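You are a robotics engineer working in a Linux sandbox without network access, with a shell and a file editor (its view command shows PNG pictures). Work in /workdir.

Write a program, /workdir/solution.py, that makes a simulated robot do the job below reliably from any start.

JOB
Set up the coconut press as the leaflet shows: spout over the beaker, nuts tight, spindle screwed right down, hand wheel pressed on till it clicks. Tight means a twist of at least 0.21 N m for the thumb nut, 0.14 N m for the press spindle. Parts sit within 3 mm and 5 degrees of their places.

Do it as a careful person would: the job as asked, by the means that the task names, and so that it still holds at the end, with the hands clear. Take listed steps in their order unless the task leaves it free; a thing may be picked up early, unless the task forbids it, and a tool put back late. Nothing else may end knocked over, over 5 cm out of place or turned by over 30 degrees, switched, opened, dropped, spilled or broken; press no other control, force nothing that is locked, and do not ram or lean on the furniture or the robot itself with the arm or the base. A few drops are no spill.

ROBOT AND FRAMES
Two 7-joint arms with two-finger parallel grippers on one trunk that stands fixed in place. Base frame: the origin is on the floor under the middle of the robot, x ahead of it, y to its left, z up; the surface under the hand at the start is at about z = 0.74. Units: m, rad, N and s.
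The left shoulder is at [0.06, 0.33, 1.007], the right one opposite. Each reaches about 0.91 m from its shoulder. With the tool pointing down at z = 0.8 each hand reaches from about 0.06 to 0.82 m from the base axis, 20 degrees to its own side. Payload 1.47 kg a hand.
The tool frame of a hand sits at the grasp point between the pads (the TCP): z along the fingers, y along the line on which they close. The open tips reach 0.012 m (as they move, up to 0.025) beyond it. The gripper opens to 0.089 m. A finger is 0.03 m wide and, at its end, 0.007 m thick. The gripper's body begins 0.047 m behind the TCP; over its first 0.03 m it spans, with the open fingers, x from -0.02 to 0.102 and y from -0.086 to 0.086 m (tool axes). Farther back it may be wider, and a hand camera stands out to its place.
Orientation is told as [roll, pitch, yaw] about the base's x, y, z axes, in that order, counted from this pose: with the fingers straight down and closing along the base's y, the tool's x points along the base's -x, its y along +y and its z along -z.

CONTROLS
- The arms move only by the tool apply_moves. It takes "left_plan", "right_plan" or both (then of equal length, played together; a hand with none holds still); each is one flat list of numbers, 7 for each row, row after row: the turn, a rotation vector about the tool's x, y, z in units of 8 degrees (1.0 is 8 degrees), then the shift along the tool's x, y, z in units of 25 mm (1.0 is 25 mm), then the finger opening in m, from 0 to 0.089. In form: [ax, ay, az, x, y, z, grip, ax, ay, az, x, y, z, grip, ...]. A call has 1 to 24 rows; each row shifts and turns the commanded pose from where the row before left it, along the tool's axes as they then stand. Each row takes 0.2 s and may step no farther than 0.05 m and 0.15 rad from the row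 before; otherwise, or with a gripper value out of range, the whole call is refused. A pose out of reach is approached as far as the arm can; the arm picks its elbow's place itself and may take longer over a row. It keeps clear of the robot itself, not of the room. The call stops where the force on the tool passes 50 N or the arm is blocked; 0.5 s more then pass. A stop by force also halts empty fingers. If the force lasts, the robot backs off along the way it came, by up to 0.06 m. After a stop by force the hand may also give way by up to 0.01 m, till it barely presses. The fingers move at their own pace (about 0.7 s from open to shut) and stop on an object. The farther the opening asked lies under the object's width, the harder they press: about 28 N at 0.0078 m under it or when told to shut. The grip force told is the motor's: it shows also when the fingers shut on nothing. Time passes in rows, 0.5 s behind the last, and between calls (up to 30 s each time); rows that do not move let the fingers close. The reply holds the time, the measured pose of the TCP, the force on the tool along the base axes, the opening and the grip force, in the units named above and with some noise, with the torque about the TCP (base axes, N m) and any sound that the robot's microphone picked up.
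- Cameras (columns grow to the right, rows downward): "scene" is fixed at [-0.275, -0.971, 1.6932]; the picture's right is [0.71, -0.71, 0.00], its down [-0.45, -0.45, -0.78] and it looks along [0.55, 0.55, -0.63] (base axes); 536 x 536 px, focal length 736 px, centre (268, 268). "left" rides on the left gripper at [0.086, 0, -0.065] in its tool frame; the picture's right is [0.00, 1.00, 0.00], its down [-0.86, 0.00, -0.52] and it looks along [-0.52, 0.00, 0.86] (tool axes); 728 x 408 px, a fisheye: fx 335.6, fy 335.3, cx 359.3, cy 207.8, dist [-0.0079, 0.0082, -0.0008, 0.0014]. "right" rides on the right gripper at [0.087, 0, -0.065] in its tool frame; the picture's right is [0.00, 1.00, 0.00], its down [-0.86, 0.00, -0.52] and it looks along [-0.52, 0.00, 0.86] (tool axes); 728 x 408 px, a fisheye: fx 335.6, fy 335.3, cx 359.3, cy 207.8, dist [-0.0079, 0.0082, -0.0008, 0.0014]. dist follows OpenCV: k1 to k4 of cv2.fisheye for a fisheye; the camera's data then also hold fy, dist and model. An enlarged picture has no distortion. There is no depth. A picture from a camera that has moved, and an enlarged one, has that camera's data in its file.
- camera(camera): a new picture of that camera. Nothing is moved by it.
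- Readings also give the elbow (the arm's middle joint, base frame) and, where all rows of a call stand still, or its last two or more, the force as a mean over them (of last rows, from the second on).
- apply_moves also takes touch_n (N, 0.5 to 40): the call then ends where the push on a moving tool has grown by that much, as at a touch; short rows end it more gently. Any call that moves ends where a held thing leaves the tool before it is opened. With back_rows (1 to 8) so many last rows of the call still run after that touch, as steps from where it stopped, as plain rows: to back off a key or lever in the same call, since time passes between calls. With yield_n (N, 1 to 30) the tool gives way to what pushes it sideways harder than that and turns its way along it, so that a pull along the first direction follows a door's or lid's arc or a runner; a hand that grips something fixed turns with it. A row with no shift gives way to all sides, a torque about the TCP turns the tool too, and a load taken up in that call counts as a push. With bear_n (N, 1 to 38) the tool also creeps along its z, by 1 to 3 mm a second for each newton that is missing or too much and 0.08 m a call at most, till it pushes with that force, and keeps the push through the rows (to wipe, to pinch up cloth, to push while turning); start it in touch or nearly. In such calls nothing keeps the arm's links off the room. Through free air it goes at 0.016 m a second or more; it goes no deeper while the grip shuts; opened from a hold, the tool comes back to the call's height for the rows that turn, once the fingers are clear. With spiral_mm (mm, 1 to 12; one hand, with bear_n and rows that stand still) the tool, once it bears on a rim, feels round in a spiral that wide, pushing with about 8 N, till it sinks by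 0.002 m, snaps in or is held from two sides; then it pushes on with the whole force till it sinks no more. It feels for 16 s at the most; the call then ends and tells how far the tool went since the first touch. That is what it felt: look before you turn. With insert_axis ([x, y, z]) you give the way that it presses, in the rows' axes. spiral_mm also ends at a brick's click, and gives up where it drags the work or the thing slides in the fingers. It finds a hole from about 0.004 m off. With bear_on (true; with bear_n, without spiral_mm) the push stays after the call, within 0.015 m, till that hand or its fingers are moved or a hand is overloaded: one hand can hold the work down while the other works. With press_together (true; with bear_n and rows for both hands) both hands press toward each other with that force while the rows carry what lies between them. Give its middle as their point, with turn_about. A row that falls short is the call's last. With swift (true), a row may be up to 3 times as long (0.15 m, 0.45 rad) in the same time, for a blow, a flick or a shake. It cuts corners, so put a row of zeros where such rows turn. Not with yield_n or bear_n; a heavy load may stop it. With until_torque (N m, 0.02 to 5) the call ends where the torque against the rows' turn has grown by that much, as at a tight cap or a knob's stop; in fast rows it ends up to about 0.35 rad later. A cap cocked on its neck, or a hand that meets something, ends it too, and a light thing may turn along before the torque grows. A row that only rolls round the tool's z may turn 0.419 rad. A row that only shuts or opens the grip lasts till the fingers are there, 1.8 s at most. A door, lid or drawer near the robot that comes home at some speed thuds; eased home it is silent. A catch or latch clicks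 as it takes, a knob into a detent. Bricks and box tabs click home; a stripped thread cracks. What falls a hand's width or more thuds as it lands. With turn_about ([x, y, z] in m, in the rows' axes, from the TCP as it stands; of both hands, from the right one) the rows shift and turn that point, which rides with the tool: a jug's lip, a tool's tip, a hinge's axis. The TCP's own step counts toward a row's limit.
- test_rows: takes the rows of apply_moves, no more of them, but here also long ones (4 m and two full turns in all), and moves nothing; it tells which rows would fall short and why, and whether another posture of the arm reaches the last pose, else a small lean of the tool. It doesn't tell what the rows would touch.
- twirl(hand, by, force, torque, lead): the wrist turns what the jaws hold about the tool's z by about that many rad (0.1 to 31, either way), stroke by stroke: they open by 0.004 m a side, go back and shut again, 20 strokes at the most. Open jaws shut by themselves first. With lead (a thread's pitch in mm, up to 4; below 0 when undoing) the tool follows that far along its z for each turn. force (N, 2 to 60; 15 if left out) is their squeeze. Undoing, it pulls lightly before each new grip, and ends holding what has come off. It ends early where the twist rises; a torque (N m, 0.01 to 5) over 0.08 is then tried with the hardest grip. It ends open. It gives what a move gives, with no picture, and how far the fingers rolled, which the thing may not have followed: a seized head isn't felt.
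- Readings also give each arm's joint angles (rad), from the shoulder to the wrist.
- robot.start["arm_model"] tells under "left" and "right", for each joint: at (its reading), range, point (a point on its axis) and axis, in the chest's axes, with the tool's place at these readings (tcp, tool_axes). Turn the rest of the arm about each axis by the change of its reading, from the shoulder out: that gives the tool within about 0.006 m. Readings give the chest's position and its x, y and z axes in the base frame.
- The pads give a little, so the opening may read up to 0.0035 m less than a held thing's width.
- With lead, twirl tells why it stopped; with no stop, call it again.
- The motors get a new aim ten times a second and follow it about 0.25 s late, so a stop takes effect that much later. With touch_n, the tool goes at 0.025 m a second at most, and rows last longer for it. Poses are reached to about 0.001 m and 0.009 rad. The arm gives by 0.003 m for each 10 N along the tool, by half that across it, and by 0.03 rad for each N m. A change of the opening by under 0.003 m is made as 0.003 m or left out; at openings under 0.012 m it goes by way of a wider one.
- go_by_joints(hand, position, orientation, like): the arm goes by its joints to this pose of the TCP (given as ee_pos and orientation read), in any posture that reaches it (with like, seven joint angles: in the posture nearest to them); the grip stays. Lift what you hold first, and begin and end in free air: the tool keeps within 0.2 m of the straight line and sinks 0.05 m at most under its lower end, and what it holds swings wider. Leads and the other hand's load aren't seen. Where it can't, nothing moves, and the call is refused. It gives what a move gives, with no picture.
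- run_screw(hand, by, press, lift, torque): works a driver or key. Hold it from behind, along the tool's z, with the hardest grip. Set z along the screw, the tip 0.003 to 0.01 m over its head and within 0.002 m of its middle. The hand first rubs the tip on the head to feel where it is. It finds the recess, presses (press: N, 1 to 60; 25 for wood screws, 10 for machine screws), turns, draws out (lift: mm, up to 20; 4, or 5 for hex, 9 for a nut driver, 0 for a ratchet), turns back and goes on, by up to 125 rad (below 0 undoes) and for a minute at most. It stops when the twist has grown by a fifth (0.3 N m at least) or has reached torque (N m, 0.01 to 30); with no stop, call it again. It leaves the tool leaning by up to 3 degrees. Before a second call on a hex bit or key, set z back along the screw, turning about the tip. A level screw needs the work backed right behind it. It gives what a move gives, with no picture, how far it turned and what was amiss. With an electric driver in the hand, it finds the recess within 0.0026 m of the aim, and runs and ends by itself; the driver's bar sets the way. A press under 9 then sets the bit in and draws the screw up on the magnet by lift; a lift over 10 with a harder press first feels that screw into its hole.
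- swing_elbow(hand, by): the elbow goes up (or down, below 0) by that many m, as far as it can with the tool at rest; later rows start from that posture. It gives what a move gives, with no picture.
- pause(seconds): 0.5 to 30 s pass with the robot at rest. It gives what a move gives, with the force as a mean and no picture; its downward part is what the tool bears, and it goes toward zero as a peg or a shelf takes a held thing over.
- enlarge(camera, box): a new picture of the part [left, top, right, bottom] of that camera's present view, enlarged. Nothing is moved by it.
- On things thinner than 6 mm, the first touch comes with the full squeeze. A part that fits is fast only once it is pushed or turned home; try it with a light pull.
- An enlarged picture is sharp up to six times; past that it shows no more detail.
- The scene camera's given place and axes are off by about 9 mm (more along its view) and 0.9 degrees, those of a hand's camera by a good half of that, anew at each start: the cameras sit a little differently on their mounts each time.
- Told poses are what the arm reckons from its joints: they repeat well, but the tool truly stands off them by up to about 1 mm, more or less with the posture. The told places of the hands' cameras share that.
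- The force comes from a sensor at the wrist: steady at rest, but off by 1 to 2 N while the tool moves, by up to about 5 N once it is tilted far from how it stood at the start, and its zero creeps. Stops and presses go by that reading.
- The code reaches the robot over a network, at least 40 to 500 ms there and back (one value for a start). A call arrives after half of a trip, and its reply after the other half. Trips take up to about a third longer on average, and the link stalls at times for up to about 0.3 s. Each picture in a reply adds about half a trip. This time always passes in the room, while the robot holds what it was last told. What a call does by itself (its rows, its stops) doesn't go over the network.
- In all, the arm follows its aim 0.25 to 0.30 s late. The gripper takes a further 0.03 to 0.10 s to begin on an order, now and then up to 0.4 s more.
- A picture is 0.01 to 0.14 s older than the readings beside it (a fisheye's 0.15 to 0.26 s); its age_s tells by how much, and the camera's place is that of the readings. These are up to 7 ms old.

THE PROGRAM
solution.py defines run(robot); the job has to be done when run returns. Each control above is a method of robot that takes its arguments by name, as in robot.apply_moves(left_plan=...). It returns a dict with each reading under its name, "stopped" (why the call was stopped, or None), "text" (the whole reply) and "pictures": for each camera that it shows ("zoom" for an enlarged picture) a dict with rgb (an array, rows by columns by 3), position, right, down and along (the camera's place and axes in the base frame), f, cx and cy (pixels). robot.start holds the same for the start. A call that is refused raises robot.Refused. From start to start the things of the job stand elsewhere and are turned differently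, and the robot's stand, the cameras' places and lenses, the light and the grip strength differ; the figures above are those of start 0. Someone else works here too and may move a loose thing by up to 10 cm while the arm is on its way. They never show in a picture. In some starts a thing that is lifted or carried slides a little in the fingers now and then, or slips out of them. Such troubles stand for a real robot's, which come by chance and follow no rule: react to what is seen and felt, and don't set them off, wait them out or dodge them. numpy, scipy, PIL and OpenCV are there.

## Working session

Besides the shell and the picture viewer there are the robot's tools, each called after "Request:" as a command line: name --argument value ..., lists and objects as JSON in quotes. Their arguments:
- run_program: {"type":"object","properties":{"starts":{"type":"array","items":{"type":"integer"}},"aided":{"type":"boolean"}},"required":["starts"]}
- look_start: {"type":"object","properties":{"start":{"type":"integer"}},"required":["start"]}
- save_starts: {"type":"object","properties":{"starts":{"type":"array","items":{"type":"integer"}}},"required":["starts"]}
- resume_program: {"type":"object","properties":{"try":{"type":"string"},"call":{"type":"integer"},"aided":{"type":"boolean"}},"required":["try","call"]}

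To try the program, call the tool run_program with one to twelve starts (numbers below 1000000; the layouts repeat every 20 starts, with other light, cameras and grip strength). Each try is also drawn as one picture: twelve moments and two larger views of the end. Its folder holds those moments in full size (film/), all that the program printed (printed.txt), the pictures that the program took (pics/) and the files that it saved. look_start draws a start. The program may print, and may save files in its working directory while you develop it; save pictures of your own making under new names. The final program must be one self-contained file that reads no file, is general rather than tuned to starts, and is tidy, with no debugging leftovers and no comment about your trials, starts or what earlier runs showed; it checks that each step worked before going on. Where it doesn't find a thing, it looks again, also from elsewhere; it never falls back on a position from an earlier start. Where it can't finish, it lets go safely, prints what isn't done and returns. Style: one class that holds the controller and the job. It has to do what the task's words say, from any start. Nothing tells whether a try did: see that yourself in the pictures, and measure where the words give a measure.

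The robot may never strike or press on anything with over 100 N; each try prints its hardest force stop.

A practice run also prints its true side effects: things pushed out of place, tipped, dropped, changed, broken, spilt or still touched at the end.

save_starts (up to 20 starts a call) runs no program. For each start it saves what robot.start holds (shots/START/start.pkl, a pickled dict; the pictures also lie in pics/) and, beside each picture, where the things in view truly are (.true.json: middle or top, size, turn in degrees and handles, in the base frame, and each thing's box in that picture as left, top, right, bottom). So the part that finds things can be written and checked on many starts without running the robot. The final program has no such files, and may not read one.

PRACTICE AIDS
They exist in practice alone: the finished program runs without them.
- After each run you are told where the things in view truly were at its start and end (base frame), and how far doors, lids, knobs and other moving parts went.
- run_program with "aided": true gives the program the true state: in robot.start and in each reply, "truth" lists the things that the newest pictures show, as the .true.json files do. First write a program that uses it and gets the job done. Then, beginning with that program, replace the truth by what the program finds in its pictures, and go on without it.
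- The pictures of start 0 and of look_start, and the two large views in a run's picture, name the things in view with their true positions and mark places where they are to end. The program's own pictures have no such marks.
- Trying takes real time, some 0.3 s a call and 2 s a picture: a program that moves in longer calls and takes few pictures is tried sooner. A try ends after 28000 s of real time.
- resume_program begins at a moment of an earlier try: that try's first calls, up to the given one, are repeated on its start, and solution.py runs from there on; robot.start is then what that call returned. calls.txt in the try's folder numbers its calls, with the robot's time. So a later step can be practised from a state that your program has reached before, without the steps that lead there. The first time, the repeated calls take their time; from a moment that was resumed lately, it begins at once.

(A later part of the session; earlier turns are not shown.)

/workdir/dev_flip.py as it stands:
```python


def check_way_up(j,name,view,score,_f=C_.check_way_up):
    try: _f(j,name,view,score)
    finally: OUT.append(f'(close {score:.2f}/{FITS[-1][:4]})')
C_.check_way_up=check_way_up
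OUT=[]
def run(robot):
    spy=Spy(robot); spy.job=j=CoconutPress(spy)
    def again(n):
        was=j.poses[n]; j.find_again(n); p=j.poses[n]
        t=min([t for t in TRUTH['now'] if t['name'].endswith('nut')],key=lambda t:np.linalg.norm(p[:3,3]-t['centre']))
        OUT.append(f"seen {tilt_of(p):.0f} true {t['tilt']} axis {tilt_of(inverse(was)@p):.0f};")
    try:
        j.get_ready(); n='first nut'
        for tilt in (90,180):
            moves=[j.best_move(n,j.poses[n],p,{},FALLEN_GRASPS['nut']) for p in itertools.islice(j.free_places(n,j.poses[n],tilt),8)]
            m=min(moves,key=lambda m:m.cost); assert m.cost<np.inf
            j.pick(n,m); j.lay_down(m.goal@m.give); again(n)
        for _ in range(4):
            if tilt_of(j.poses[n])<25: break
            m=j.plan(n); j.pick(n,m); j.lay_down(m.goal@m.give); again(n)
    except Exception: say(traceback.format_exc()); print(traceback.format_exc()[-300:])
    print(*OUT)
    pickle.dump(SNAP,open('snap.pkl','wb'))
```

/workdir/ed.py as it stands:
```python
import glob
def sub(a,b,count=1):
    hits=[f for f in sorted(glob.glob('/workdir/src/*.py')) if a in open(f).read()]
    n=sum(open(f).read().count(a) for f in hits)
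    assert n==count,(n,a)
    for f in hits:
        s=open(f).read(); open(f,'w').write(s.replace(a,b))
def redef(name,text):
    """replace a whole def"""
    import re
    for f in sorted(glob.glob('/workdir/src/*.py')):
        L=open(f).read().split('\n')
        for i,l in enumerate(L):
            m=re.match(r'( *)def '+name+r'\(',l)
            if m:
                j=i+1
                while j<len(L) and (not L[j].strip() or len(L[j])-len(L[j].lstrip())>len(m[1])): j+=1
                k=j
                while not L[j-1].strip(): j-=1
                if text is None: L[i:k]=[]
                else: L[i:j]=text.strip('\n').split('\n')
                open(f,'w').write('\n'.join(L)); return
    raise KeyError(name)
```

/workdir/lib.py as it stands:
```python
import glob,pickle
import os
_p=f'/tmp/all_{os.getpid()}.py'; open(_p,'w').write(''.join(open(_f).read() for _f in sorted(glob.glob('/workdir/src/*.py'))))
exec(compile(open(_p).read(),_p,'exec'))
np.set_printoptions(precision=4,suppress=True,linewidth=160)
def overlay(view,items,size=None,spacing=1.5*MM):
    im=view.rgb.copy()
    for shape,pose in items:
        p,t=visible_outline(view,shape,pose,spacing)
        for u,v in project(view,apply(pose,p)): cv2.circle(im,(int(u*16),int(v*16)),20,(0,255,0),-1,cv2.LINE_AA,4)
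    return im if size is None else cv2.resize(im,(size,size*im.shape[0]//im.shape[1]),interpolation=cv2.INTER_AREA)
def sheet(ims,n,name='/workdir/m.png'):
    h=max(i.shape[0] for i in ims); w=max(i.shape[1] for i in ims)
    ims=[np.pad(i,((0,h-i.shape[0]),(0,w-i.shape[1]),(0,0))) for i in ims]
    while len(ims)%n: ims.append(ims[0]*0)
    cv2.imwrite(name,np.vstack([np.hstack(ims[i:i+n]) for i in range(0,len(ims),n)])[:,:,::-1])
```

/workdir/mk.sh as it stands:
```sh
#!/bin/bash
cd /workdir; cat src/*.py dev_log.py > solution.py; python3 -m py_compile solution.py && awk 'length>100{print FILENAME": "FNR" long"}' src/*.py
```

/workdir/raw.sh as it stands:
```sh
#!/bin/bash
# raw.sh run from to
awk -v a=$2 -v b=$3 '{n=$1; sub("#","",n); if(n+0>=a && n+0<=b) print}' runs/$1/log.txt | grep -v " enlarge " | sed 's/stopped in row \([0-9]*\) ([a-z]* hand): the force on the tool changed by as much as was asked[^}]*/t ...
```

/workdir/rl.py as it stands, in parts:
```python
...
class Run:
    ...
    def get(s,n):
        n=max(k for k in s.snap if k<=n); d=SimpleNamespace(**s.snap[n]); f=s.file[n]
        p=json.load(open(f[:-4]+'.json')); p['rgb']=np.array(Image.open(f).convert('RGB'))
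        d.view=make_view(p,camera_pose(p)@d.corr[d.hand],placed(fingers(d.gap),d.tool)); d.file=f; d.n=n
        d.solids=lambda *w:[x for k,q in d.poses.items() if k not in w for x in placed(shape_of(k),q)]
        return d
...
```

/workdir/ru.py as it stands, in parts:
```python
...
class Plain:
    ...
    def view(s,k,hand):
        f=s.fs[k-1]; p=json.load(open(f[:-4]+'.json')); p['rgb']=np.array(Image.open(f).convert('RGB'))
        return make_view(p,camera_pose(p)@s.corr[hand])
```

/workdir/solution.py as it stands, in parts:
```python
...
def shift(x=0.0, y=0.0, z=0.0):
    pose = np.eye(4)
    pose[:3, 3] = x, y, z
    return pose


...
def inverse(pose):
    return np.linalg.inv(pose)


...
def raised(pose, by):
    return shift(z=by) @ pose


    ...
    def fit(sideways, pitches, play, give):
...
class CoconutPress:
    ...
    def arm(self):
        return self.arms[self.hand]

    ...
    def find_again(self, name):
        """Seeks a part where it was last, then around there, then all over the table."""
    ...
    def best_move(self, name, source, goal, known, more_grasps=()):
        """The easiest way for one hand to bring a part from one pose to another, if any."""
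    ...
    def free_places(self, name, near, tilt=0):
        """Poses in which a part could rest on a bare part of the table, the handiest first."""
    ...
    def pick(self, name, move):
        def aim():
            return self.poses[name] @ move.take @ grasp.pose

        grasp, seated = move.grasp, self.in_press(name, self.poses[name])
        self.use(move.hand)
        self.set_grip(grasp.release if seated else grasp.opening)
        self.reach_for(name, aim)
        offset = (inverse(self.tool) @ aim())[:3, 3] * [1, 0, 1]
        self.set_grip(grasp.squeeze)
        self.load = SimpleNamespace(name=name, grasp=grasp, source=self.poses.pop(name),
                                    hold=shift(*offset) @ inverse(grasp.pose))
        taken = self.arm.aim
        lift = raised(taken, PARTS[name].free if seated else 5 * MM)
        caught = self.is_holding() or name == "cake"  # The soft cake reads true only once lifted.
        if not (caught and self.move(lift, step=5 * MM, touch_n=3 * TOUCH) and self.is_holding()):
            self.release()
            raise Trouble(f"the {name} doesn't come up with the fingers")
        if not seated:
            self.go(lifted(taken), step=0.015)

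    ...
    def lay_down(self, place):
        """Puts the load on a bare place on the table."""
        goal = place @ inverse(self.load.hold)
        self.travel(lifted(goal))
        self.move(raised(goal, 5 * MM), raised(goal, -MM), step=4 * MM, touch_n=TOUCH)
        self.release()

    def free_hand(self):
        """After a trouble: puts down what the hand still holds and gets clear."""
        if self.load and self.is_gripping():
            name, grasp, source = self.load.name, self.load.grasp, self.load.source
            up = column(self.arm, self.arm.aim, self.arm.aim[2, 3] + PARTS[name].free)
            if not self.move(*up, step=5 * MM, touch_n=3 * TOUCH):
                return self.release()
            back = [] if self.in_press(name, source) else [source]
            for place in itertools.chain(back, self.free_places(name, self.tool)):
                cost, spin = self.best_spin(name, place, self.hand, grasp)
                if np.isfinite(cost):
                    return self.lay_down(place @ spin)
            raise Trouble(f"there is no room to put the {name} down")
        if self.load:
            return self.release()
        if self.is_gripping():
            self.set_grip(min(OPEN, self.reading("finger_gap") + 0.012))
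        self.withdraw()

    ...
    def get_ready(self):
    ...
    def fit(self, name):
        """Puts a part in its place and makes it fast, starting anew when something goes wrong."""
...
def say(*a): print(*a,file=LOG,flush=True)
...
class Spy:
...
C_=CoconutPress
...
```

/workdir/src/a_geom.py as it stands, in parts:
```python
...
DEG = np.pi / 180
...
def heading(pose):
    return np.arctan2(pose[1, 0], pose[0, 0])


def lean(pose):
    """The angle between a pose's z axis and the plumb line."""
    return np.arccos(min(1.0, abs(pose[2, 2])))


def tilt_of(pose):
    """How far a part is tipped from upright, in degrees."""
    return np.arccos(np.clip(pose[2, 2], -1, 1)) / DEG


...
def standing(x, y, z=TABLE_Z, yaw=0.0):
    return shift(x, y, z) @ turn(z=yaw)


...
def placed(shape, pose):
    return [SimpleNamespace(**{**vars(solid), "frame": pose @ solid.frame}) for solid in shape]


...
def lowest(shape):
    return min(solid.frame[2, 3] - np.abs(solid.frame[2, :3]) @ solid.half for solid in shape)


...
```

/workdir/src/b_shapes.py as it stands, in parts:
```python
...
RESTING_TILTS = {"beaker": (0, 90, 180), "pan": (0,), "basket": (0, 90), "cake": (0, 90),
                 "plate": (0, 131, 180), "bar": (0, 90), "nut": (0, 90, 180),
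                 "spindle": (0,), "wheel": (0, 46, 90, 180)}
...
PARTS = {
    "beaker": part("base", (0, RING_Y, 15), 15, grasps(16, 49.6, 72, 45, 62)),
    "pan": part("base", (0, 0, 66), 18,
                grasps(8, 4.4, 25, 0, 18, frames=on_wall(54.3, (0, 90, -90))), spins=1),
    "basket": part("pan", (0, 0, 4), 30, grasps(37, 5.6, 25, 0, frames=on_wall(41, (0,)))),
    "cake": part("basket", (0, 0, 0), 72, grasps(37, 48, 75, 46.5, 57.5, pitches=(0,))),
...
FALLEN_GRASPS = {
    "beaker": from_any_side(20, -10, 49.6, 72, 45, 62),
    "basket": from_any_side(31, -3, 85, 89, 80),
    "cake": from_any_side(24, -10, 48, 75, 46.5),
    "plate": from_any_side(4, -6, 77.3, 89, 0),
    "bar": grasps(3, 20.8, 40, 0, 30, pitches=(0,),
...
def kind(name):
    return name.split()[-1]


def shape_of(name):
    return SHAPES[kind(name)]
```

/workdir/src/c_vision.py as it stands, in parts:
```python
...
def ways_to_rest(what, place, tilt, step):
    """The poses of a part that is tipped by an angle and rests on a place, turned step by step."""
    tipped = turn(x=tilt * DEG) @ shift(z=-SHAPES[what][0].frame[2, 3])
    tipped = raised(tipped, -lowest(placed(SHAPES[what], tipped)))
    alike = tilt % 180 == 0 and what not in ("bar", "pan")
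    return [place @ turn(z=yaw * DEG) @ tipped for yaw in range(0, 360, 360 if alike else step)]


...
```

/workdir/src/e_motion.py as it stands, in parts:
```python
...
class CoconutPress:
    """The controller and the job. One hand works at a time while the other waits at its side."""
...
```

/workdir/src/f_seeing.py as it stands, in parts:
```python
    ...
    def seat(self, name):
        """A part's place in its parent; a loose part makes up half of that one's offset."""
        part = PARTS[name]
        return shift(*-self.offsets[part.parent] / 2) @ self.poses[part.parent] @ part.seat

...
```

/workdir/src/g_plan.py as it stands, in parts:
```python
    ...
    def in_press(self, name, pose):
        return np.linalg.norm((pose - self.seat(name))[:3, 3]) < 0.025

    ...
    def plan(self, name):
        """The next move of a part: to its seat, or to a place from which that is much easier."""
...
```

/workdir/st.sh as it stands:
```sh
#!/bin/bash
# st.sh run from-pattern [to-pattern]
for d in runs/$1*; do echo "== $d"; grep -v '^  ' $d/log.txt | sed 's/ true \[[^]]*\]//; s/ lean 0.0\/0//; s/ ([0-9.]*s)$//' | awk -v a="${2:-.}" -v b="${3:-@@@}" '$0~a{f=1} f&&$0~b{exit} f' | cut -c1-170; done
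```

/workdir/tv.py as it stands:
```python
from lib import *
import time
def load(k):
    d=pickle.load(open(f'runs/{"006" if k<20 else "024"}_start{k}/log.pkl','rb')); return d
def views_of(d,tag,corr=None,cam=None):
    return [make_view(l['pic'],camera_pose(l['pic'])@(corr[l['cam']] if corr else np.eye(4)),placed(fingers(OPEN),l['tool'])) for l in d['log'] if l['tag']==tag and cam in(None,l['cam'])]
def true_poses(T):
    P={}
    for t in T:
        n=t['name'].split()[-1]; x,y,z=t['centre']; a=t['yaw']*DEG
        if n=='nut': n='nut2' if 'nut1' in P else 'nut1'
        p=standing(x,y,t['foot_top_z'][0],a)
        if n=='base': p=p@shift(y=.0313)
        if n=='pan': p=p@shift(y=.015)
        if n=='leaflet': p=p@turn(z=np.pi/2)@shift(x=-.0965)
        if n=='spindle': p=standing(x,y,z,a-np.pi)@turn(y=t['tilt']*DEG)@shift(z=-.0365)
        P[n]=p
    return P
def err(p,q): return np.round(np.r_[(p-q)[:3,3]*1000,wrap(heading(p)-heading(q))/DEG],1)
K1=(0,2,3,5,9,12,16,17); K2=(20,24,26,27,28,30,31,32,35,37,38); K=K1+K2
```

```bash
cd /workdir && head -30 tp3.py; grep -l plan_righting *.py | grep -v "final\|solution"; cat tr.py | head -40
```

```text
from tv import *
import sys
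s0=pickle.load(open('shots/1/start.pkl','rb'))
snaps={}
for f in sorted(glob.glob('runs/0[34][901]_start*/snap.pkl')):
    S=pickle.load(open(f,'rb')); k=int(f.split('start')[1].split('/')[0])%20
    d=[S[n] for n in sorted(S) if 'dish' in S[n]['poses']]
    if d: snaps[k]=d[0]['poses']
for k in range(int(sys.argv[1]),int(sys.argv[2])):
    rng=np.random.default_rng(k); P=snaps[k%20]; j=CoconutPress(SimpleNamespace(start=s0)); j.poses={'leaflet':P['leaflet']}
    for n in ('base','holder','dish','pan','bar','basket','beaker','plate','spindle','wheel','first nut','second nut'):
        c=(P[n]@(FOOT[0].frame if n=='base' else shift(z=.0365) if n=='spindle' else np.eye(4)))[:2,3]
        for tries in range(999):
            xy=c+rng.normal(0,.025+tries*.001,2); y=rng.uniform(-np.pi,np.pi)
            p=standing(*xy,yaw=y)
            if n=='base': p=p@shift(y=-FOOT[0].frame[1,3])
            if n=='spindle': p=lying(p)
            if (.37 if n=='base' else .24)<xy[0]<(.62 if n=='base' else .79) and clearance(placed(shape_of(n),p),j.solids())>.018: break
        j.poses[n]=p
        if n=='dish': j.poses['cake']=raised(p,.004)
    j.table=cv2.convexHull(np.float32([p[:2,3] for p in j.poses.values()]))
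    pickle.dump(dict(j.poses),open(f'/tmp/lay{k}.pkl','wb'))
    o=f"{k}: base {np.round(j.poses['base'][:2,3],2)} {heading(j.poses['base'])/DEG:.0f}"
    for n,p in PARTS.items():
        for it in range(3):
            try: r=j.plan(n)
            except Trouble as e: o+=f' [{n} FAIL]'; break
            if r.cost>4 or not j.in_press(n,r.goal): o+=f" {kind(n)[:4]} {r.hand[0]}{[g is r.grasp for g in p.grasps].index(True)} {r.cost:.1f}"
            j.hand=r.hand; j.poses[n]=r.goal
            if j.in_press(n,r.goal): break
import pickle,json,glob,numpy as np
def truth(k):
    T={}
    for f in glob.glob(f'/workdir/shots/{k}/**/*.true.json',recursive=True):
        d=json.load(open(f))
        for t in (d if isinstance(d,list) else d.get('things',d)):
            T[(t['name'],tuple(t['centre']))]=t
    return list(T.values())
if __name__=='__main__':
    for k in range(20):
        s=''
        for t in sorted(truth(k),key=lambda t:t['name']):
            n=t['name'].split()[-1]
            if n in('base','spindle','holder','leaflet','bar'): s+=f" {n}({t['centre'][0]:.3f},{t['centre'][1]:.3f},{t['yaw']:.0f})"
        print(k,s)
```

```bash
cd /workdir && cat > tf.py <<'E'
from lib import *
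import sys,time
s0=pickle.load(open('shots/1/start.pkl','rb'))
snaps={}
for f in sorted(glob.glob('runs/0[34][901]_start*/snap.pkl')):
    S=pickle.load(open(f,'rb')); k=int(f.split('start')[1].split('/')[0])%20
    d=[S[n] for n in sorted(S) if 'dish' in S[n]['poses']]
    if d: snaps[k]=d[0]
n=sys.argv[1]
for k in map(int,sys.argv[3:]):
    j=CoconutPress(SimpleNamespace(start=s0)); j.poses=dict(snaps[k]['poses']); j.table=snaps[k]['table']; j.hand='right'
    for m in PARTS:
        if m==n: break
        j.poses[m]=j.seat(m)
    rng=np.random.default_rng(k)
    j.poses[n]=ways_to_rest(kind(n),standing(*j.poses[n][:2,3],yaw=rng.uniform(0,6.3)),int(sys.argv[2]),360)[0]
    o=f'{k}:'
    for it in range(5):
        t=time.time()
        try: r=j.plan(n)
        except Trouble as e: o+=f' [{e}]'; break
        G=PARTS[n].grasps+FALLEN_GRASPS.get(kind(n),[])
        o+=f" {r.hand[0]}{[g is r.grasp for g in G].index(True)} c{r.cost:.1f} lean {lean(j.poses[n]@r.take@r.grasp.pose)/DEG:.0f}/{lean(r.goal@r.give@r.grasp.pose)/DEG:.0f} ->{tilt_of(r.goal):.0f} h{(lowest(placed(shape_of(n),r.goal))-.74)*1000:.0f} ({time.time()-t:.0f}s);"
        j.hand=r.hand
        if j.in_press(n,r.goal): break
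        rest=min(RESTING_TILTS[kind(n)],key=lambda a:abs(a-tilt_of(r.goal)))
        j.poses[n]=ways_to_rest(kind(n),standing(*r.goal[:2,3],yaw=heading(r.goal)),rest,360)[0]
    print(o,flush=True)
E
python3 tf.py "first nut" 180 4 16 12 & python3 tf.py "first nut" 90 4 16 12; wait
```

```text
4: r11 c0.9 lean 61/15 ->30 h0 (11s); r2 c1.3 lean 12/12 ->0 h185 (3s);
16: r35 c0.8 lean 15/64 ->30 h0 (7s); r2 c1.5 lean 12/12 ->0 h185 (3s);
4: r20 c1.8 lean 60/30 ->90 h4 (13s); r13 c0.8 lean 30/30 ->30 h0 (11s); r2 c1.3 lean 12/12 ->0 h185 (3s);
12: r37 c0.6 lean 30/30 ->30 h0 (8s); r2 c1.3 lean 12/12 ->0 h185 (3s);
16: r20 c0.9 lean 60/30 ->90 h4 (8s); r11 c0.7 lean 61/15 ->30 h0 (6s); r2 c1.5 lean 12/12 ->0 h185 (3s);
12: r20 c7.1 lean 60/30 ->90 h4 (8s); r37 c0.7 lean 30/30 ->30 h0 (10s); r2 c1.3 lean 12/12 ->0 h185 (3s);
```

```bash
cd /workdir && python3 - <<'E'
s=open('dev_flip.py').read()
a=s.index("        for tilt in (90,180):"); b=s.index("            j.pick(n,m); j.lay_down")
s=s[:a]+"""        for tilts in ((90,80,70,62),(180,165,150)):
            m=flipping(j,n,tilts)
"""+s[b:]
s=s.replace("OUT=[]\n","""OUT=[]
def flipping(j,n,tilts):
    known={}
    for tilt,h in itertools.product(tilts,(0,.004)):
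        moves=(j.best_move(n,j.poses[n],raised(p,h),known,FALLEN_GRASPS['nut']) for p in itertools.islice(j.free_places(n,j.poses[n],tilt),24))
        for m in moves:
            if m.cost<3: return m
""")
open('dev_flip.py','w').write(s)
t=open('tf.py').read(); t=t[:t.index('n=sys.argv[1]')]+s[s.index('def flipping'):s.index('def run')]+"""
n='first nut'
for k in map(int,sys.argv[1:]):
    j=CoconutPress(SimpleNamespace(start=s0)); j.poses=dict(snaps[k]['poses']); j.table=snaps[k]['table']
    for tilts in ((90,80,70,62),(180,165,150)):
        m=flipping(j,n,tilts); print(k,m and (round(tilt_of(m.goal)),round(m.cost,1),m.goal[:2,3]),flush=True)
        if not m: break
        j.poses[n]=ways_to_rest('nut',standing(*m.goal[:2,3],yaw=heading(m.goal)),tilts[0],360)[0]
"""
open('tf2.py','w').write(t)
E
python3 tf2.py 4 16 & python3 tf2.py 12 14; wait; ./mk.sh && cat dev_flip.py >> solution.py && python3 -m py_compile solution.py
```

```text
12 (90, np.float64(1.5), array([ 0.423 , -0.3649]))
4 (90, np.float64(2.6), array([ 0.3348, -0.3138]))
12 (165, np.float64(2.7), array([ 0.423 , -0.3724]))
4 (165, np.float64(1.6), array([ 0.342 , -0.3184]))
16 (90, np.float64(0.9), array([ 0.522 , -0.4279]))
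14 (90, np.float64(2.8), array([ 0.3348, -0.1842]))
16 (165, np.float64(1.4), array([ 0.522 , -0.4354]))
14 (150, np.float64(1.7), array([ 0.342 , -0.1719]))
```

Request:
run_program --starts '[264,256,252,214]' --aided true

```text
start 264: the program ran to its end; ended at 317 s after 156 calls; force stops 0; side effects: none; picture: runs/054_start264/film.png
truly, at the start (base frame, m): coconut press base middle [0.509, -0.066, 0.838], turned 79.0 degrees; milk beaker middle [0.369, 0.141, 0.76], turned -9.0 degrees; spout pan middle [0.558, 0.164, 0.753], turned -110.0 degrees; press basket middle [0.551, 0.345, 0.771], turned 91.0 degrees; grated coconut cake middle [0.367, 0.275, 0.768], turned -100.0 degrees; pressing plate middle [0.335, 0.023, 0.759], turned 7.0 degrees; cross bar middle [0.745, -0.332, 0.75], turned 19.0 degrees; thumb nut middle [0.409, -0.293, 0.748], turned -152.0 degrees; thumb nut middle [0.334, -0.459, 0.748], turned -55.0 degrees; press spindle middle [0.569, -0.345, 0.752], turned -15.0 degrees; hand wheel middle [0.463, -0.476, 0.756], turned 26.0 degrees; coconut dish middle [0.367, 0.275, 0.745], turned -100.0 degrees; leaflet middle [0.787, 0.028, 0.873], turned -87.0 degrees; spindle holder middle [0.475, -0.26, 0.755], turned -90.0 degrees
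truly, at the end (base frame, m): 
ck(n,m); j.lay_down(m.goal@m.give); again(n)
                                            ~~~~~^^^
  File "solution.py", line 2007, in again
    t=min([t for t in TRUTH['now'] if t['name'].endswith('nut')],key=lambda t:np.linalg.norm(p[:3,3]-t['centre']))
ValueError: min() iterable argument is empty

(close 0.69/0.32) seen 91 true 90 axis 3; (close 0.53/0.42)

start 256: the program ran to its end; ended at 186 s after 85 calls; force stops 0; side effects: none; picture: runs/054_start256/film.png
truly, at the start (base frame, m): coconut press base middle [0.599, 0.025, 0.838], turned -27.0 degrees; milk beaker middle [0.411, 0.14, 0.76], turned -97.0 degrees; spout pan middle [0.669, 0.246, 0.753], turned 180.0 degrees; press basket middle [0.713, 0.447, 0.771], turned 3.0 degrees; grated coconut cake middle [0.531, 0.254, 0.768], turned -84.0 degrees; pressing plate middle [0.403, -0.139, 0.759], turned -84.0 degrees; cross bar middle [0.776, -0.303, 0.75], turned -132.0 degrees; thumb nut middle [0.432, -0.319, 0.748], turned 79.0 degrees; thumb nut middle [0.519, -0.439, 0.748], turned 127.0 degrees; press spindle middle [0.619, -0.14, 0.752], turned 153.0 degrees; hand wheel middle [0.505, -0.299, 0.756], turned 38.0 degrees; spindle holder middle [0.575, -0.21, 0.755], turned -90.0 degrees; coconut dish middle [0.531, 0.254, 0.745], turned -84.0 degrees
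truly, at the end (base frame, m): 
1:])
    ~~~~~~~^^^^^^^^^^^^^^^^^^^^^^^^^^^^^^^^^^^^^^^^^^^^^^^^^^^^^^^^^^^^^^^^^^^^^^^^^^^^^^^
  File "solution.py", line 1223, in go
    raise Trouble(self.state["stopped"])
<run_path>.Trouble: stopped in row 5 (right hand): the held thing left the tool; the commanded pose is now the measured one

(close 0.72/0.23)

start 252: the program ran to its end; ended at 378 s after 155 calls; force stops 0; side effects: none; picture: runs/054_start252/film.png
truly, at the start (base frame, m): coconut press base middle [0.457, 0.026, 0.838], turned -10.0 degrees; milk beaker middle [0.399, 0.264, 0.76], turned 97.0 degrees; spout pan middle [0.558, 0.294, 0.753], turned -117.0 degrees; press basket middle [0.561, 0.47, 0.771], turned 47.0 degrees; grated coconut cake middle [0.376, 0.42, 0.768], turned -91.0 degrees; pressing plate middle [0.352, -0.176, 0.759], turned -90.0 degrees; cross bar middle [0.608, -0.293, 0.75], turned -63.0 degrees; thumb nut middle [0.365, -0.293, 0.748], turned 86.0 degrees; thumb nut middle [0.366, -0.4, 0.748], turned -33.0 degrees; press spindle middle [0.493, -0.171, 0.756], turned -70.0 degrees; hand wheel middle [0.499, -0.281, 0.756], turned -98.0 degrees; spindle holder middle [0.507, -0.146, 0.755], turned -84.0 degrees; coconut dish middle [0.376, 0.42, 0.745], turned -91.0 degrees; leaflet middle [0.792, 0.085, 0.873], turned -98.0 degrees
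truly, at the end (base frame, m): 
ck(n,m); j.lay_down(m.goal@m.give); again(n)
                                            ~~~~~^^^
  File "solution.py", line 2007, in again
    t=min([t for t in TRUTH['now'] if t['name'].endswith('nut')],key=lambda t:np.linalg.norm(p[:3,3]-t['centre']))
ValueError: min() iterable argument is empty

(close 0.73/0.39) seen 90 true 90 axis 4; (close 0.62/0.52)

start 214: the program ran to its end; ended at 168 s after 81 calls; force stops 0; side effects: press nut0 is still touched; picture: runs/054_start214/film.png
truly, at the start (base frame, m): coconut press base middle [0.478, 0.042, 0.838], turned 44.0 degrees; milk beaker middle [0.333, 0.256, 0.76], turned -179.0 degrees; spout pan middle [0.501, 0.278, 0.753], turned -93.0 degrees; press basket middle [0.619, 0.477, 0.771], turned 83.0 degrees; grated coconut cake middle [0.4, 0.45, 0.768], turned -66.0 degrees; pressing plate middle [0.334, -0.451, 0.759], turned -9.0 degrees; cross bar middle [0.637, -0.306, 0.75], turned 134.0 degrees; thumb nut middle [0.377, -0.213, 0.748], turned 144.0 degrees; thumb nut middle [0.36, -0.294, 0.748], turned -116.0 degrees; press spindle middle [0.493, -0.287, 0.752], turned 1.0 degrees; hand wheel middle [0.432, -0.358, 0.756], turned -155.0 degrees; spindle holder middle [0.475, -0.16, 0.755], turned -90.0 degrees; leaflet middle [0.792, 0.032, 0.873], turned -78.0 degrees; coconut dish middle [0.4, 0.45, 0.745], turned -66.0 degrees
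truly, at the end (base frame, m): coconut press base middle [0.478, 0.042, 0.838], turned 44.0 degrees; milk beaker middle [0.333, 0.256, 0.76], turned -179.0 degrees; spout pan middle [0.501, 0.278, 0.753], turned -93.0 degrees; press basket middle [0.619, 0.477, 0.771], turned 83.0 degrees; grated coconut cake middle [0.4, 0.45, 0.768], turned -66.0 degrees; pressing plate middle [0.334, -0.451, 0.759], turned -9.0 degrees; cross bar middle [0.637, -0.306, 0.75], turned 134.0 degrees; thumb nut middle [0.344, -0.18, 0.779], turned 151.0 degrees; thumb nut middle [0.36, -0.294, 0.748], turned -116.0 degrees; press spindle middle [0.493, -0.287, 0.752], turned 1.0 degrees; hand wheel middle [0.432, -0.358, 0.756], turned -155.0 degrees; spindle holder middle [0.475, -0.16, 0.755], turned -90.0 degrees
each(arm, at_height(pose, z)) for pose, z in zip(way, heights)][1:])
    ~~~~~~~^^^^^^^^^^^^^^^^^^^^^^^^^^^^^^^^^^^^^^^^^^^^^^^^^^^^^^^^^^^^^^^^^^^^^^^^^^^^^^^
  File "solution.py", line 1225, in go
    raise Trouble("the arm fell short of its aim")
<run_path>.Trouble: the arm fell short of its aim

(close 0.70/0.38)
```

```bash
cd /workdir && ./st.sh 054 "measure first" "Traceback" | cut -c1-150; ./raw.sh 054_start214 76 81 200; python3 - <<'E'
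import glob,cv2,numpy as np
ims=[]
for r in ('264','252','256','214'):
    fs=sorted(glob.glob(f'/workdir/runs/054_start{r}/film/*.png')); 
    ps=sorted([f for f in glob.glob(f'/workdir/runs/054_start{r}/pics/*.png') if '/000_' not in f],key=lambda f:int(f.split('/')[-1].split('_')[0]))
    ims.append(np.vstack([cv2.resize(cv2.imread(f),(330,330)) for f in (fs[-1],ps[-1])]))
cv2.imwrite('/workdir/m.png',np.hstack(ims))
E
```

```text
== runs/054_start214
#73 < measure first nut 0.70 err [0.1 0.3 0. ]
#76 < measure first nut 0.79 err [0.1 0.1 0. ]
== runs/054_start252
#76 < measure first nut 0.73 err [ 0.2 -0.2  0. ]
#79 < measure first nut 0.63 err [-0.1 -0.   0. ]
#87 t197/165 > find_again first nut
#97 < inspect 0.49 at [ 441.4 -354. ] tilt 90 err [1.1 0.2 0.4] lean 90.0/90
#120 < inspect 0.00 at [ 366.1 -399.8] 
#130 < inspect 0.46 at [ 435.5 -357. ] tilt 90 err [0.2 0.3 0.4] lean 90.0/90
#136 < measure first nut 0.62 err [ 0.  -0.9  0.4] lean 90.0/90
#139 < measure first nut 0.67 err [ 0.1 -0.4  0.4] lean 90.0/90
#146 t360/301 > find_again first nut
#155 < inspect 0.76 at [ 387.1 -302.4] tilt 180 at [ 386.2 -304.    16. ] lean 0.0
== runs/054_start256
#77 < measure first nut 0.72 err [-0.3  0.6  0. ]
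#80 < measure first nut 0.77 err [-0.2  0.3  0. ]
== runs/054_start264
#76 < measure first nut 0.69 err [-0.7  0.9  0. ]
#79 < measure first nut 0.66 err [-1.2  1.1  0. ]
#88 t170/146 > find_again first nut
#97 < inspect 0.42 at [ 458.9 -369.8] tilt 96 err [-0.4  0.6  0.6] lean 84.2/90
#119 < inspect 0.00 at [ 408.2 -291.5] 
#129 < inspect 0.43 at [ 463.1 -373.3] tilt 91 err [-2.   0.2  1.5] lean 88.6/90
#135 < measure first nut 0.53 err [-1.4  1.5  1.5] lean 88.6/90
#138 < measure first nut 0.54 err [-0.7  4.2  1.5] lean 88.6/90
#147 t302/259 > find_again first nut
#156 < inspect 0.70 at [ 630.4 -257.3] tilt 180 at [ 629.9 -258.6   16. ] lean 0.0
#76 < measure first nut 0.79 err [0.1 0.1 0. ] lean 0.0/0 true [0.377, -0.213, 0.748] (0.1s)
  #77 t161 l  p [ 365.8 -206.2   30.8] o [0.0, 1.047, 2.616] F [0.0, 0.3, -2.5] M [-0.17, -0.29, -0.04] g 29.7 27.5 
  #78 t162 l {'touch_n': 12} p [ 366.4 -206.3   36.1] o [0.002, 1.047, 2.616] F [0.0, 0.1, -3.2] M [-0.16, -0.28, -0.01] g 29.7 27.4 
  #79 t164 l  p [ 344.  -192.9   51.1] o [0.0, 1.047, 2.616] F [0.0, 0.1, -3.2] M [-0.16, -0.28, -0.01] g 29.7 28.6 
  #80 t165 l  p [ 343.7 -193.3   61.4] o [0.002, 1.047, 2.618] F [-0.1, 0.2, -3.3] M [-0.18, -0.31, -0.02] g 29.7 28.1 
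  #81 t168 l  p [ 351.  -168.4   61.2] o [0.49, 0.224, -2.978] F [1.2, 0.4, -1.8] M [-0.11, 0.09, -0.1] g 29.7 28.0 
```

View /workdir/m.png

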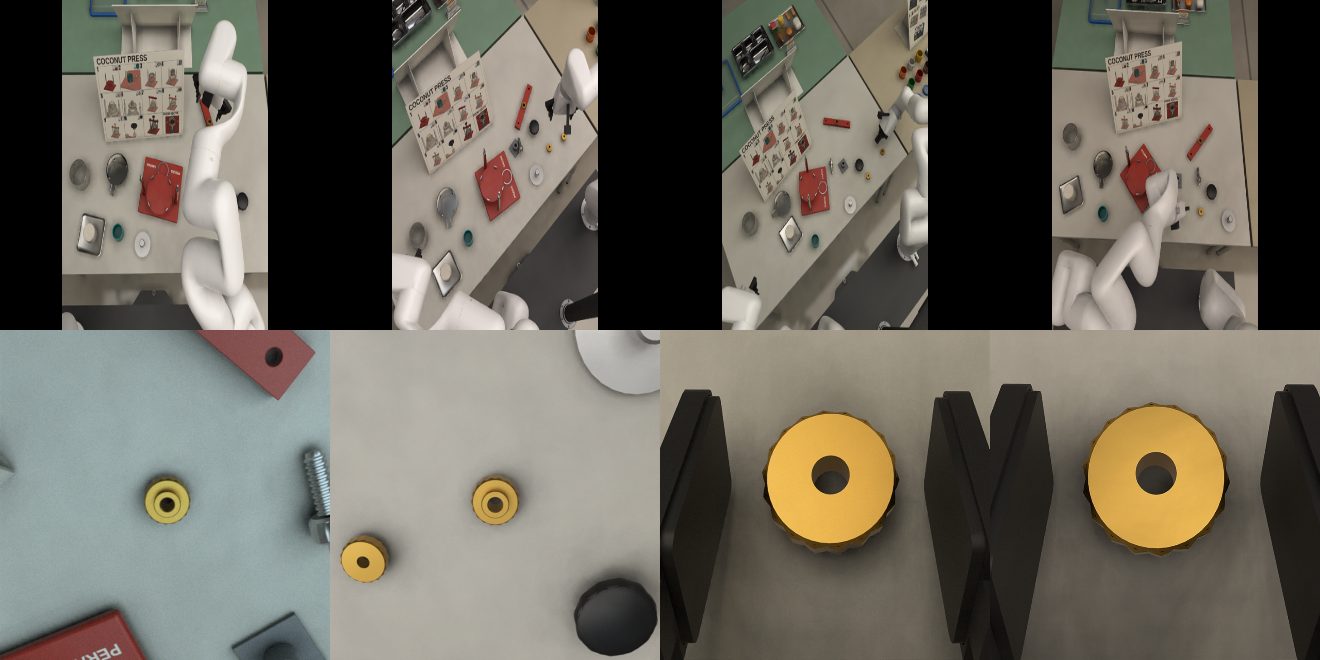

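```bash
cd /workdir && python3 - <<'E'
from ed import *
sub('''        self.load = SimpleNamespace(name=name, grasp=grasp, source=self.poses.pop(name),
                                    hold=shift(*offset) @ inverse(grasp.pose))
        taken = self.arm.aim
''','''        taken = self.arm.aim
        self.load = SimpleNamespace(name=name, grasp=grasp, source=self.poses.pop(name),
                                    taken=taken, hold=shift(*offset) @ inverse(grasp.pose))
''')
sub('''self.load.grasp, self.load.source
''','''self.load.grasp, self.load.source
            self.shunned.append(self.load.taken)
''')
s=open('dev_flip.py').read()
s=s[:s.index('def run(robot)')]+'''def run(robot):
    spy=Spy(robot); spy.job=j=CoconutPress(spy); n='first nut'
    plan=C_.plan
    def told(j,name):
        OUT.append(f'{name} tilt {tilt_of(j.poses[name]):.0f};'); return plan(j,name)
    C_.plan=told
    try:
        j.get_ready(); j.fit('bar')
        for _ in range(6):
            t=tilt_of(j.poses[n]); OUT.append(f'setup {t:.0f};')
            if t>150: break
            try:
                m=flipping(j,n,(90,80,70,62) if t<45 else (180,165,150)); j.pick(n,m); j.lay_down(m.goal@m.give)
            except Trouble as e: OUT.append(str(e)[:60]); j.free_hand(); j.rest()
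            j.find_again(n)
        say('REAL'); j.shunned=[]
        if int(robot.start['pictures']['left']['f']*10)%2: j.unsure.add(n)
        else: j.poses[n]=standing(*j.poses[n][:2,3]); OUT.append('(told upright)')
        j.fit(n); j.rest()
    except Exception: say(traceback.format_exc()); print(traceback.format_exc()[-300:])
    print(*OUT)
    pickle.dump(SNAP,open('snap.pkl','wb'))
'''
open('dev_flip.py','w').write(s)
E
./mk.sh && cat dev_flip.py >> solution.py && python3 -m py_compile solution.py
```

```text
(no output)
```

Request:
run_program --starts '[264,256,252,214,238]' --aided true

```text
start 264: the program ran to its end; ended at 1026 s after 507 calls; force stops 0; side effects: none; picture: runs/055_start264/film.png
truly, at the start (base frame, m): coconut press base middle [0.509, -0.066, 0.838], turned 79.0 degrees; milk beaker middle [0.369, 0.141, 0.76], turned -9.0 degrees; spout pan middle [0.558, 0.164, 0.753], turned -110.0 degrees; press basket middle [0.551, 0.345, 0.771], turned 91.0 degrees; grated coconut cake middle [0.367, 0.275, 0.768], turned -100.0 degrees; pressing plate middle [0.335, 0.023, 0.759], turned 7.0 degrees; cross bar middle [0.745, -0.332, 0.75], turned 19.0 degrees; thumb nut middle [0.409, -0.293, 0.748], turned -152.0 degrees; thumb nut middle [0.334, -0.459, 0.748], turned -55.0 degrees; press spindle middle [0.569, -0.345, 0.752], turned -15.0 degrees; hand wheel middle [0.463, -0.476, 0.756], turned 26.0 degrees; coconut dish middle [0.367, 0.275, 0.745], turned -100.0 degrees; leaflet middle [0.787, 0.028, 0.873], turned -87.0 degrees; spindle holder middle [0.475, -0.26, 0.755], turned -90.0 degrees
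truly, at the end (base frame, m): coconut press base middle [0.509, -0.066, 0.838], turned 79.0 degrees; milk beaker middle [0.369, 0.141, 0.76], turned -9.0 degrees; spout pan middle [0.558, 0.164, 0.753], turned -110.0 degrees; press basket middle [0.551, 0.345, 0.771], turned 91.0 degrees; grated coconut cake middle [0.367, 0.275, 0.768], turned -100.0 degrees; pressing plate middle [0.335, 0.023, 0.759], turned 7.0 degrees; cross bar middle [0.478, -0.061, 0.912], turned 79.0 degrees; thumb nut middle [0.409, -0.293, 0.748], turned -152.0 degrees; thumb nut middle [0.494, 0.02, 0.926], turned -29.0 degrees; press spindle middle [0.567, -0.355, 0.752], turned -90.0 degrees; hand wheel middle [0.464, -0.472, 0.756], turned 26.0 degrees; coconut dish middle [0.367, 0.275, 0.745], turned -100.0 degrees; spindle holder middle [0.475, -0.26, 0.755], turned -90.0 degrees
Trouble with the bar: stopped in row 4 (right hand): the held thing left the tool; the commanded pose is now the measured one.
Trouble with the bar: stopped in row 4 (right hand): the held thing left the tool; the commanded pose is now the measured one.
Trouble with the first nut: the first nut lies the other way up.
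bar tilt 0; bar tilt 0; bar tilt 0; setup 0; (close 0.67/0.27) setup 90; (close 0.66/0.52) setup 180; (told upright) first nut tilt 0; (close 0.53/0.66) first nut tilt 180; (close 0.70/0.63) first nut tilt 90; (close 0.71/0.42) first nut tilt 0; (close 0.75/0.34)

start 256: the program ran to its end; ended at 968 s after 423 calls; force stops 0; side effects: none; picture: runs/055_start256/film.png
truly, at the start (base frame, m): coconut press base middle [0.599, 0.025, 0.838], turned -27.0 degrees; milk beaker middle [0.411, 0.14, 0.76], turned -97.0 degrees; spout pan middle [0.669, 0.246, 0.753], turned 180.0 degrees; press basket middle [0.713, 0.447, 0.771], turned 3.0 degrees; grated coconut cake middle [0.531, 0.254, 0.768], turned -84.0 degrees; pressing plate middle [0.403, -0.139, 0.759], turned -84.0 degrees; cross bar middle [0.776, -0.303, 0.75], turned -132.0 degrees; thumb nut middle [0.432, -0.319, 0.748], turned 79.0 degrees; thumb nut middle [0.519, -0.439, 0.748], turned 127.0 degrees; press spindle middle [0.619, -0.14, 0.752], turned 153.0 degrees; hand wheel middle [0.505, -0.299, 0.756], turned 38.0 degrees; spindle holder middle [0.575, -0.21, 0.755], turned -90.0 degrees; coconut dish middle [0.531, 0.254, 0.745], turned -84.0 degrees
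truly, at the end (base frame, m): coconut press base middle [0.599, 0.025, 0.838], turned -27.0 degrees; milk beaker middle [0.411, 0.14, 0.76], turned -97.0 degrees; spout pan middle [0.669, 0.246, 0.753], turned 180.0 degrees; press basket middle [0.713, 0.447, 0.771], turned 3.0 degrees; grated coconut cake middle [0.531, 0.254, 0.768], turned -84.0 degrees; pressing plate middle [0.403, -0.139, 0.759], turned -84.0 degrees; cross bar middle [0.613, 0.053, 0.912], turned 153.0 degrees; thumb nut middle [0.686, 0.016, 0.926], turned -60.0 degrees; thumb nut middle [0.48, -0.43, 0.748], turned -19.0 degrees; press spindle middle [0.619, -0.14, 0.752], turned 153.0 degrees; hand wheel middle [0.505, -0.298, 0.756], turned 37.0 degrees
Trouble with the first nut: the first nut lies the other way up.
Trouble with the first nut: stopped in row 20 (right hand): the held thing left the tool; the commanded pose is now the measured one.
bar tilt 0; setup 0; (close 0.76/0.35) setup 90; (close 0.65/0.51) setup 180; (told upright) first nut tilt 0; (close 0.55/0.72) first nut tilt 180; (close 0.70/0.55) first nut tilt 0; (close 0.72/0.39)

start 252: the program ran to its end; ended at 1009 s after 449 calls; force stops 0; side effects: none; picture: runs/055_start252/film.png
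truly, at the start (base frame, m): coconut press base middle [0.457, 0.026, 0.838], turned -10.0 degrees; milk beaker middle [0.399, 0.264, 0.76], turned 97.0 degrees; spout pan middle [0.558, 0.294, 0.753], turned -117.0 degrees; press basket middle [0.561, 0.47, 0.771], turned 47.0 degrees; grated coconut cake middle [0.376, 0.42, 0.768], turned -91.0 degrees; pressing plate middle [0.352, -0.176, 0.759], turned -90.0 degrees; cross bar middle [0.608, -0.293, 0.75], turned -63.0 degrees; thumb nut middle [0.365, -0.293, 0.748], turned 86.0 degrees; thumb nut middle [0.366, -0.4, 0.748], turned -33.0 degrees; press spindle middle [0.493, -0.171, 0.756], turned -70.0 degrees; hand wheel middle [0.499, -0.281, 0.756], turned -98.0 degrees; spindle holder middle [0.507, -0.146, 0.755], turned -84.0 degrees; coconut dish middle [0.376, 0.42, 0.745], turned -91.0 degrees; leaflet middle [0.792, 0.085, 0.873], turned -98.0 degrees
truly, at the end (base frame, m): coconut press base middle [0.457, 0.026, 0.838], turned -10.0 degrees; milk beaker middle [0.399, 0.264, 0.76], turned 97.0 degrees; spout pan middle [0.558, 0.294, 0.753], turned -117.0 degrees; press basket middle [0.561, 0.47, 0.771], turned 47.0 degrees; grated coconut cake middle [0.376, 0.42, 0.768], turned -91.0 degrees; pressing plate middle [0.352, -0.176, 0.759], turned -90.0 degrees; cross bar middle [0.463, 0.057, 0.912], turned -10.0 degrees; thumb nut middle [0.365, -0.293, 0.748], turned 86.0 degrees; thumb nut middle [0.544, 0.042, 0.926], turned -101.0 degrees; press spindle middle [0.494, -0.171, 0.756], turned -70.0 degrees; hand wheel middle [0.499, -0.281, 0.756], turned -98.0 degrees; coconut dish middle [0.376, 0.42, 0.745], turned -91.0 degrees
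Trouble with the first nut: the first nut lies the other way up.
Trouble with the first nut: stopped in row 3 (right hand): the held thing left the tool; the commanded pose is now the measured one.
bar tilt 0; setup 0; (close 0.72/0.41) stopped in row 10 (right hand): the held thing left the tool setup 180; (told upright) first nut tilt 0; (close 0.61/0.71) first nut tilt 180; (close 0.71/0.53) first nut tilt 90; (close 0.65/0.43) first nut tilt 90; (close 0.64/0.45) first nut tilt 0; (close 0.75/0.34)

start 214: the program ran to its end; ended at 712 s after 339 calls; force stops 0; side effects: none; picture: runs/055_start214/film.png
truly, at the start (base frame, m): coconut press base middle [0.478, 0.042, 0.838], turned 44.0 degrees; milk beaker middle [0.333, 0.256, 0.76], turned -179.0 degrees; spout pan middle [0.501, 0.278, 0.753], turned -93.0 degrees; press basket middle [0.619, 0.477, 0.771], turned 83.0 degrees; grated coconut cake middle [0.4, 0.45, 0.768], turned -66.0 degrees; pressing plate middle [0.334, -0.451, 0.759], turned -9.0 degrees; cross bar middle [0.637, -0.306, 0.75], turned 134.0 degrees; thumb nut middle [0.377, -0.213, 0.748], turned 144.0 degrees; thumb nut middle [0.36, -0.294, 0.748], turned -116.0 degrees; press spindle middle [0.493, -0.287, 0.752], turned 1.0 degrees; hand wheel middle [0.432, -0.358, 0.756], turned -155.0 degrees; spindle holder middle [0.475, -0.16, 0.755], turned -90.0 degrees; leaflet middle [0.792, 0.032, 0.873], turned -78.0 degrees; coconut dish middle [0.4, 0.45, 0.745], turned -66.0 degrees
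truly, at the end (base frame, m): coconut press base middle [0.478, 0.042, 0.838], turned 44.0 degrees; milk beaker middle [0.333, 0.256, 0.76], turned -179.0 degrees; spout pan middle [0.501, 0.278, 0.753], turned -93.0 degrees; press basket middle [0.619, 0.477, 0.771], turned 83.0 degrees; grated coconut cake middle [0.4, 0.45, 0.768], turned -66.0 degrees; pressing plate middle [0.334, -0.451, 0.759], turned -9.0 degrees; cross bar middle [0.456, 0.065, 0.912], turned -135.0 degrees; thumb nut middle [0.515, 0.122, 0.926], turned -47.0 degrees; thumb nut middle [0.36, -0.294, 0.748], turned -116.0 degrees; press spindle middle [0.494, -0.298, 0.752], turned -73.0 degrees; hand wheel middle [0.432, -0.358, 0.756], turned -155.0 degrees; coconut dish middle [0.4, 0.45, 0.745], turned -66.0 degrees
Trouble with the first nut: the first nut lies the other way up.
bar tilt 0; setup 0; (close 0.69/0.34) setup 90; (close 0.64/0.53) setup 180; (told upright) first nut tilt 0; (close 0.52/0.75) first nut tilt 180; (close 0.74/0.54) first nut tilt 12; (close 0.52/0.32)

start 238: the program ran to its end; ended at 795 s after 381 calls; force stops 0; side effects: none; picture: runs/055_start238/film.png
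truly, at the start (base frame, m): coconut press base middle [0.552, 0.055, 0.838], turned -62.0 degrees; milk beaker middle [0.351, 0.047, 0.76], turned 114.0 degrees; spout pan middle [0.607, 0.286, 0.753], turned -88.0 degrees; press basket middle [0.72, 0.421, 0.771], turned 11.0 degrees; grated coconut cake middle [0.427, 0.294, 0.768], turned -88.0 degrees; pressing plate middle [0.372, -0.155, 0.759], turned -110.0 degrees; cross bar middle [0.649, -0.208, 0.75], turned 110.0 degrees; thumb nut middle [0.374, -0.264, 0.748], turned 143.0 degrees; thumb nut middle [0.446, -0.308, 0.748], turned -46.0 degrees; press spindle middle [0.543, -0.105, 0.752], turned -95.0 degrees; hand wheel middle [0.543, -0.297, 0.756], turned -59.0 degrees; coconut dish middle [0.427, 0.294, 0.745], turned -88.0 degrees; spindle holder middle [0.492, -0.157, 0.755], turned -58.0 degrees
truly, at the end (base frame, m): coconut press base middle [0.552, 0.055, 0.838], turned -62.0 degrees; milk beaker middle [0.351, 0.047, 0.76], turned 114.0 degrees; spout pan middle [0.607, 0.286, 0.753], turned -88.0 degrees; press basket middle [0.72, 0.421, 0.771], turned 11.0 degrees; grated coconut cake middle [0.427, 0.294, 0.768], turned -88.0 degrees; pressing plate middle [0.372, -0.155, 0.759], turned -110.0 degrees; cross bar middle [0.579, 0.071, 0.912], turned -61.0 degrees; thumb nut middle [0.619, -0.002, 0.926], turned -74.0 degrees; thumb nut middle [0.446, -0.308, 0.748], turned -46.0 degrees; press spindle middle [0.543, -0.105, 0.752], turned -95.0 degrees; hand wheel middle [0.543, -0.297, 0.756], turned -59.0 degrees; coconut dish middle [0.427, 0.294, 0.745], turned -88.0 degrees
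Trouble with the first nut: the first nut lies the other way up.
bar tilt 0; setup 0; (close 0.73/0.37) setup 90; (close 0.59/0.50) setup 180; (told upright) first nut tilt 0; (close 0.52/0.71) first nut tilt 180; (close 0.66/0.57) first nut tilt 90; (close 0.76/0.47) first nut tilt 0; (close 0.67/0.31)
```

```bash
cd /workdir && python3 - <<'E'
import glob,cv2,numpy as np
P=lambda r:sorted([f for f in glob.glob(f'/workdir/runs/{r}/pics/*.png') if '/000_' not in f],key=lambda f:int(f.split('/')[-1].split('_')[0]))
a=np.hstack([cv2.resize(cv2.imread(P('055_start'+r)[-1]),(260,260),interpolation=cv2.INTER_AREA) for r in ('264','256','252','214','238')])
import pickle
from rl import *
ims=[]
for run in ('050_start255','050_start252'):
    r=Run(run)
    for n in (96,106): ims.append(cv2.resize(r.get(n).view.rgb[:,:,::-1],(325,325),interpolation=cv2.INTER_AREA))
cv2.imwrite('/workdir/m.png',np.vstack([a,np.hstack(ims)]))
E
./st.sh 055_start214 "REAL" | cut -c1-150 | head -40
```

```text
== runs/055_start214
REAL
#176 t378/346 > place first nut
#176 < plan first nut left grasp 0 cost 0.83 take -60 give -75 
#186 < measure first nut 0.52 at [ 341.7 -183.7    0. ] lean 0.0
#186 !! place the first nut lies the other way up
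#186 t407/364 > free_hand 
#191 t420/372 > look_around first nut
weak pan 0.44
weak cake 0.21
#219 < look_around at [455.3  64.9   0. ] lean 0.0
#219 t457/404 > place first nut
#219 < plan first nut right grasp 20 cost 7.07 take -105 give 90 RELAY [ 334.8 -169.8  758.4]90
#224 < measure first nut 0.74 at [ 340.1 -181.1   16. ] lean 0.0
#227 < measure first nut 0.78 at [ 340.1 -181.3   16. ] lean 0.0
#236 t515/466 > find_again first nut
#245 < inspect 0.63 at [ 339.3 -173.8] tilt 12 err [-0.5 -1.7  1.7] lean 12.4/0
#245 < plan first nut right grasp 0 cost 1.08 take 150 give 0 
#250 < measure first nut 0.52 err [ 0.9 -0.1  1.7] lean 12.4/0
#253 < measure first nut 0.37 err [ 0.9 -0.5  1.7] lean 12.4/0
#259 < measure_hold first nut 0.35 slid [0.3 0.3 2.3] [0. 0. 0.] err [0.6 1.2 0.8] lean 0.2/10
#259 < measure base 0.60 err [-0.   0.8  0. ] yaw 0.6
#262 < measure_hold first nut 0.35 slid [0.3 0.4 2.1] [0. 0. 0.] err [1.2 0.4 1. ] lean 0.2/10
#262 < measure base 0.59 err [-0.2  0.7  0. ] yaw 0.6
#264 < sink 2.1
#268 < is_seated first nut True off [0.1 0.1 0. ] ['0.75 z185.3 l0.0', '0.75 z186.6 l0.5'] err [-0.7  0.7  0.3]
#268 t575/517 > screw first nut
#268 < plan_strokes first nut right pitch 0 angle 4.7
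#273 < measure first nut 0.67 err [-0.9  0.2  0.3]
#276 < measure first nut 0.68 err [-0.6  0.4  0.3]
#331 < tighten True
#335 < is_seated first nut True off [-0.2  0.1 -7.3] ['0.70 z178.0 l0.0', '0.72 z180.6 l1.6'] err [-1.   0.6  0. ]
```

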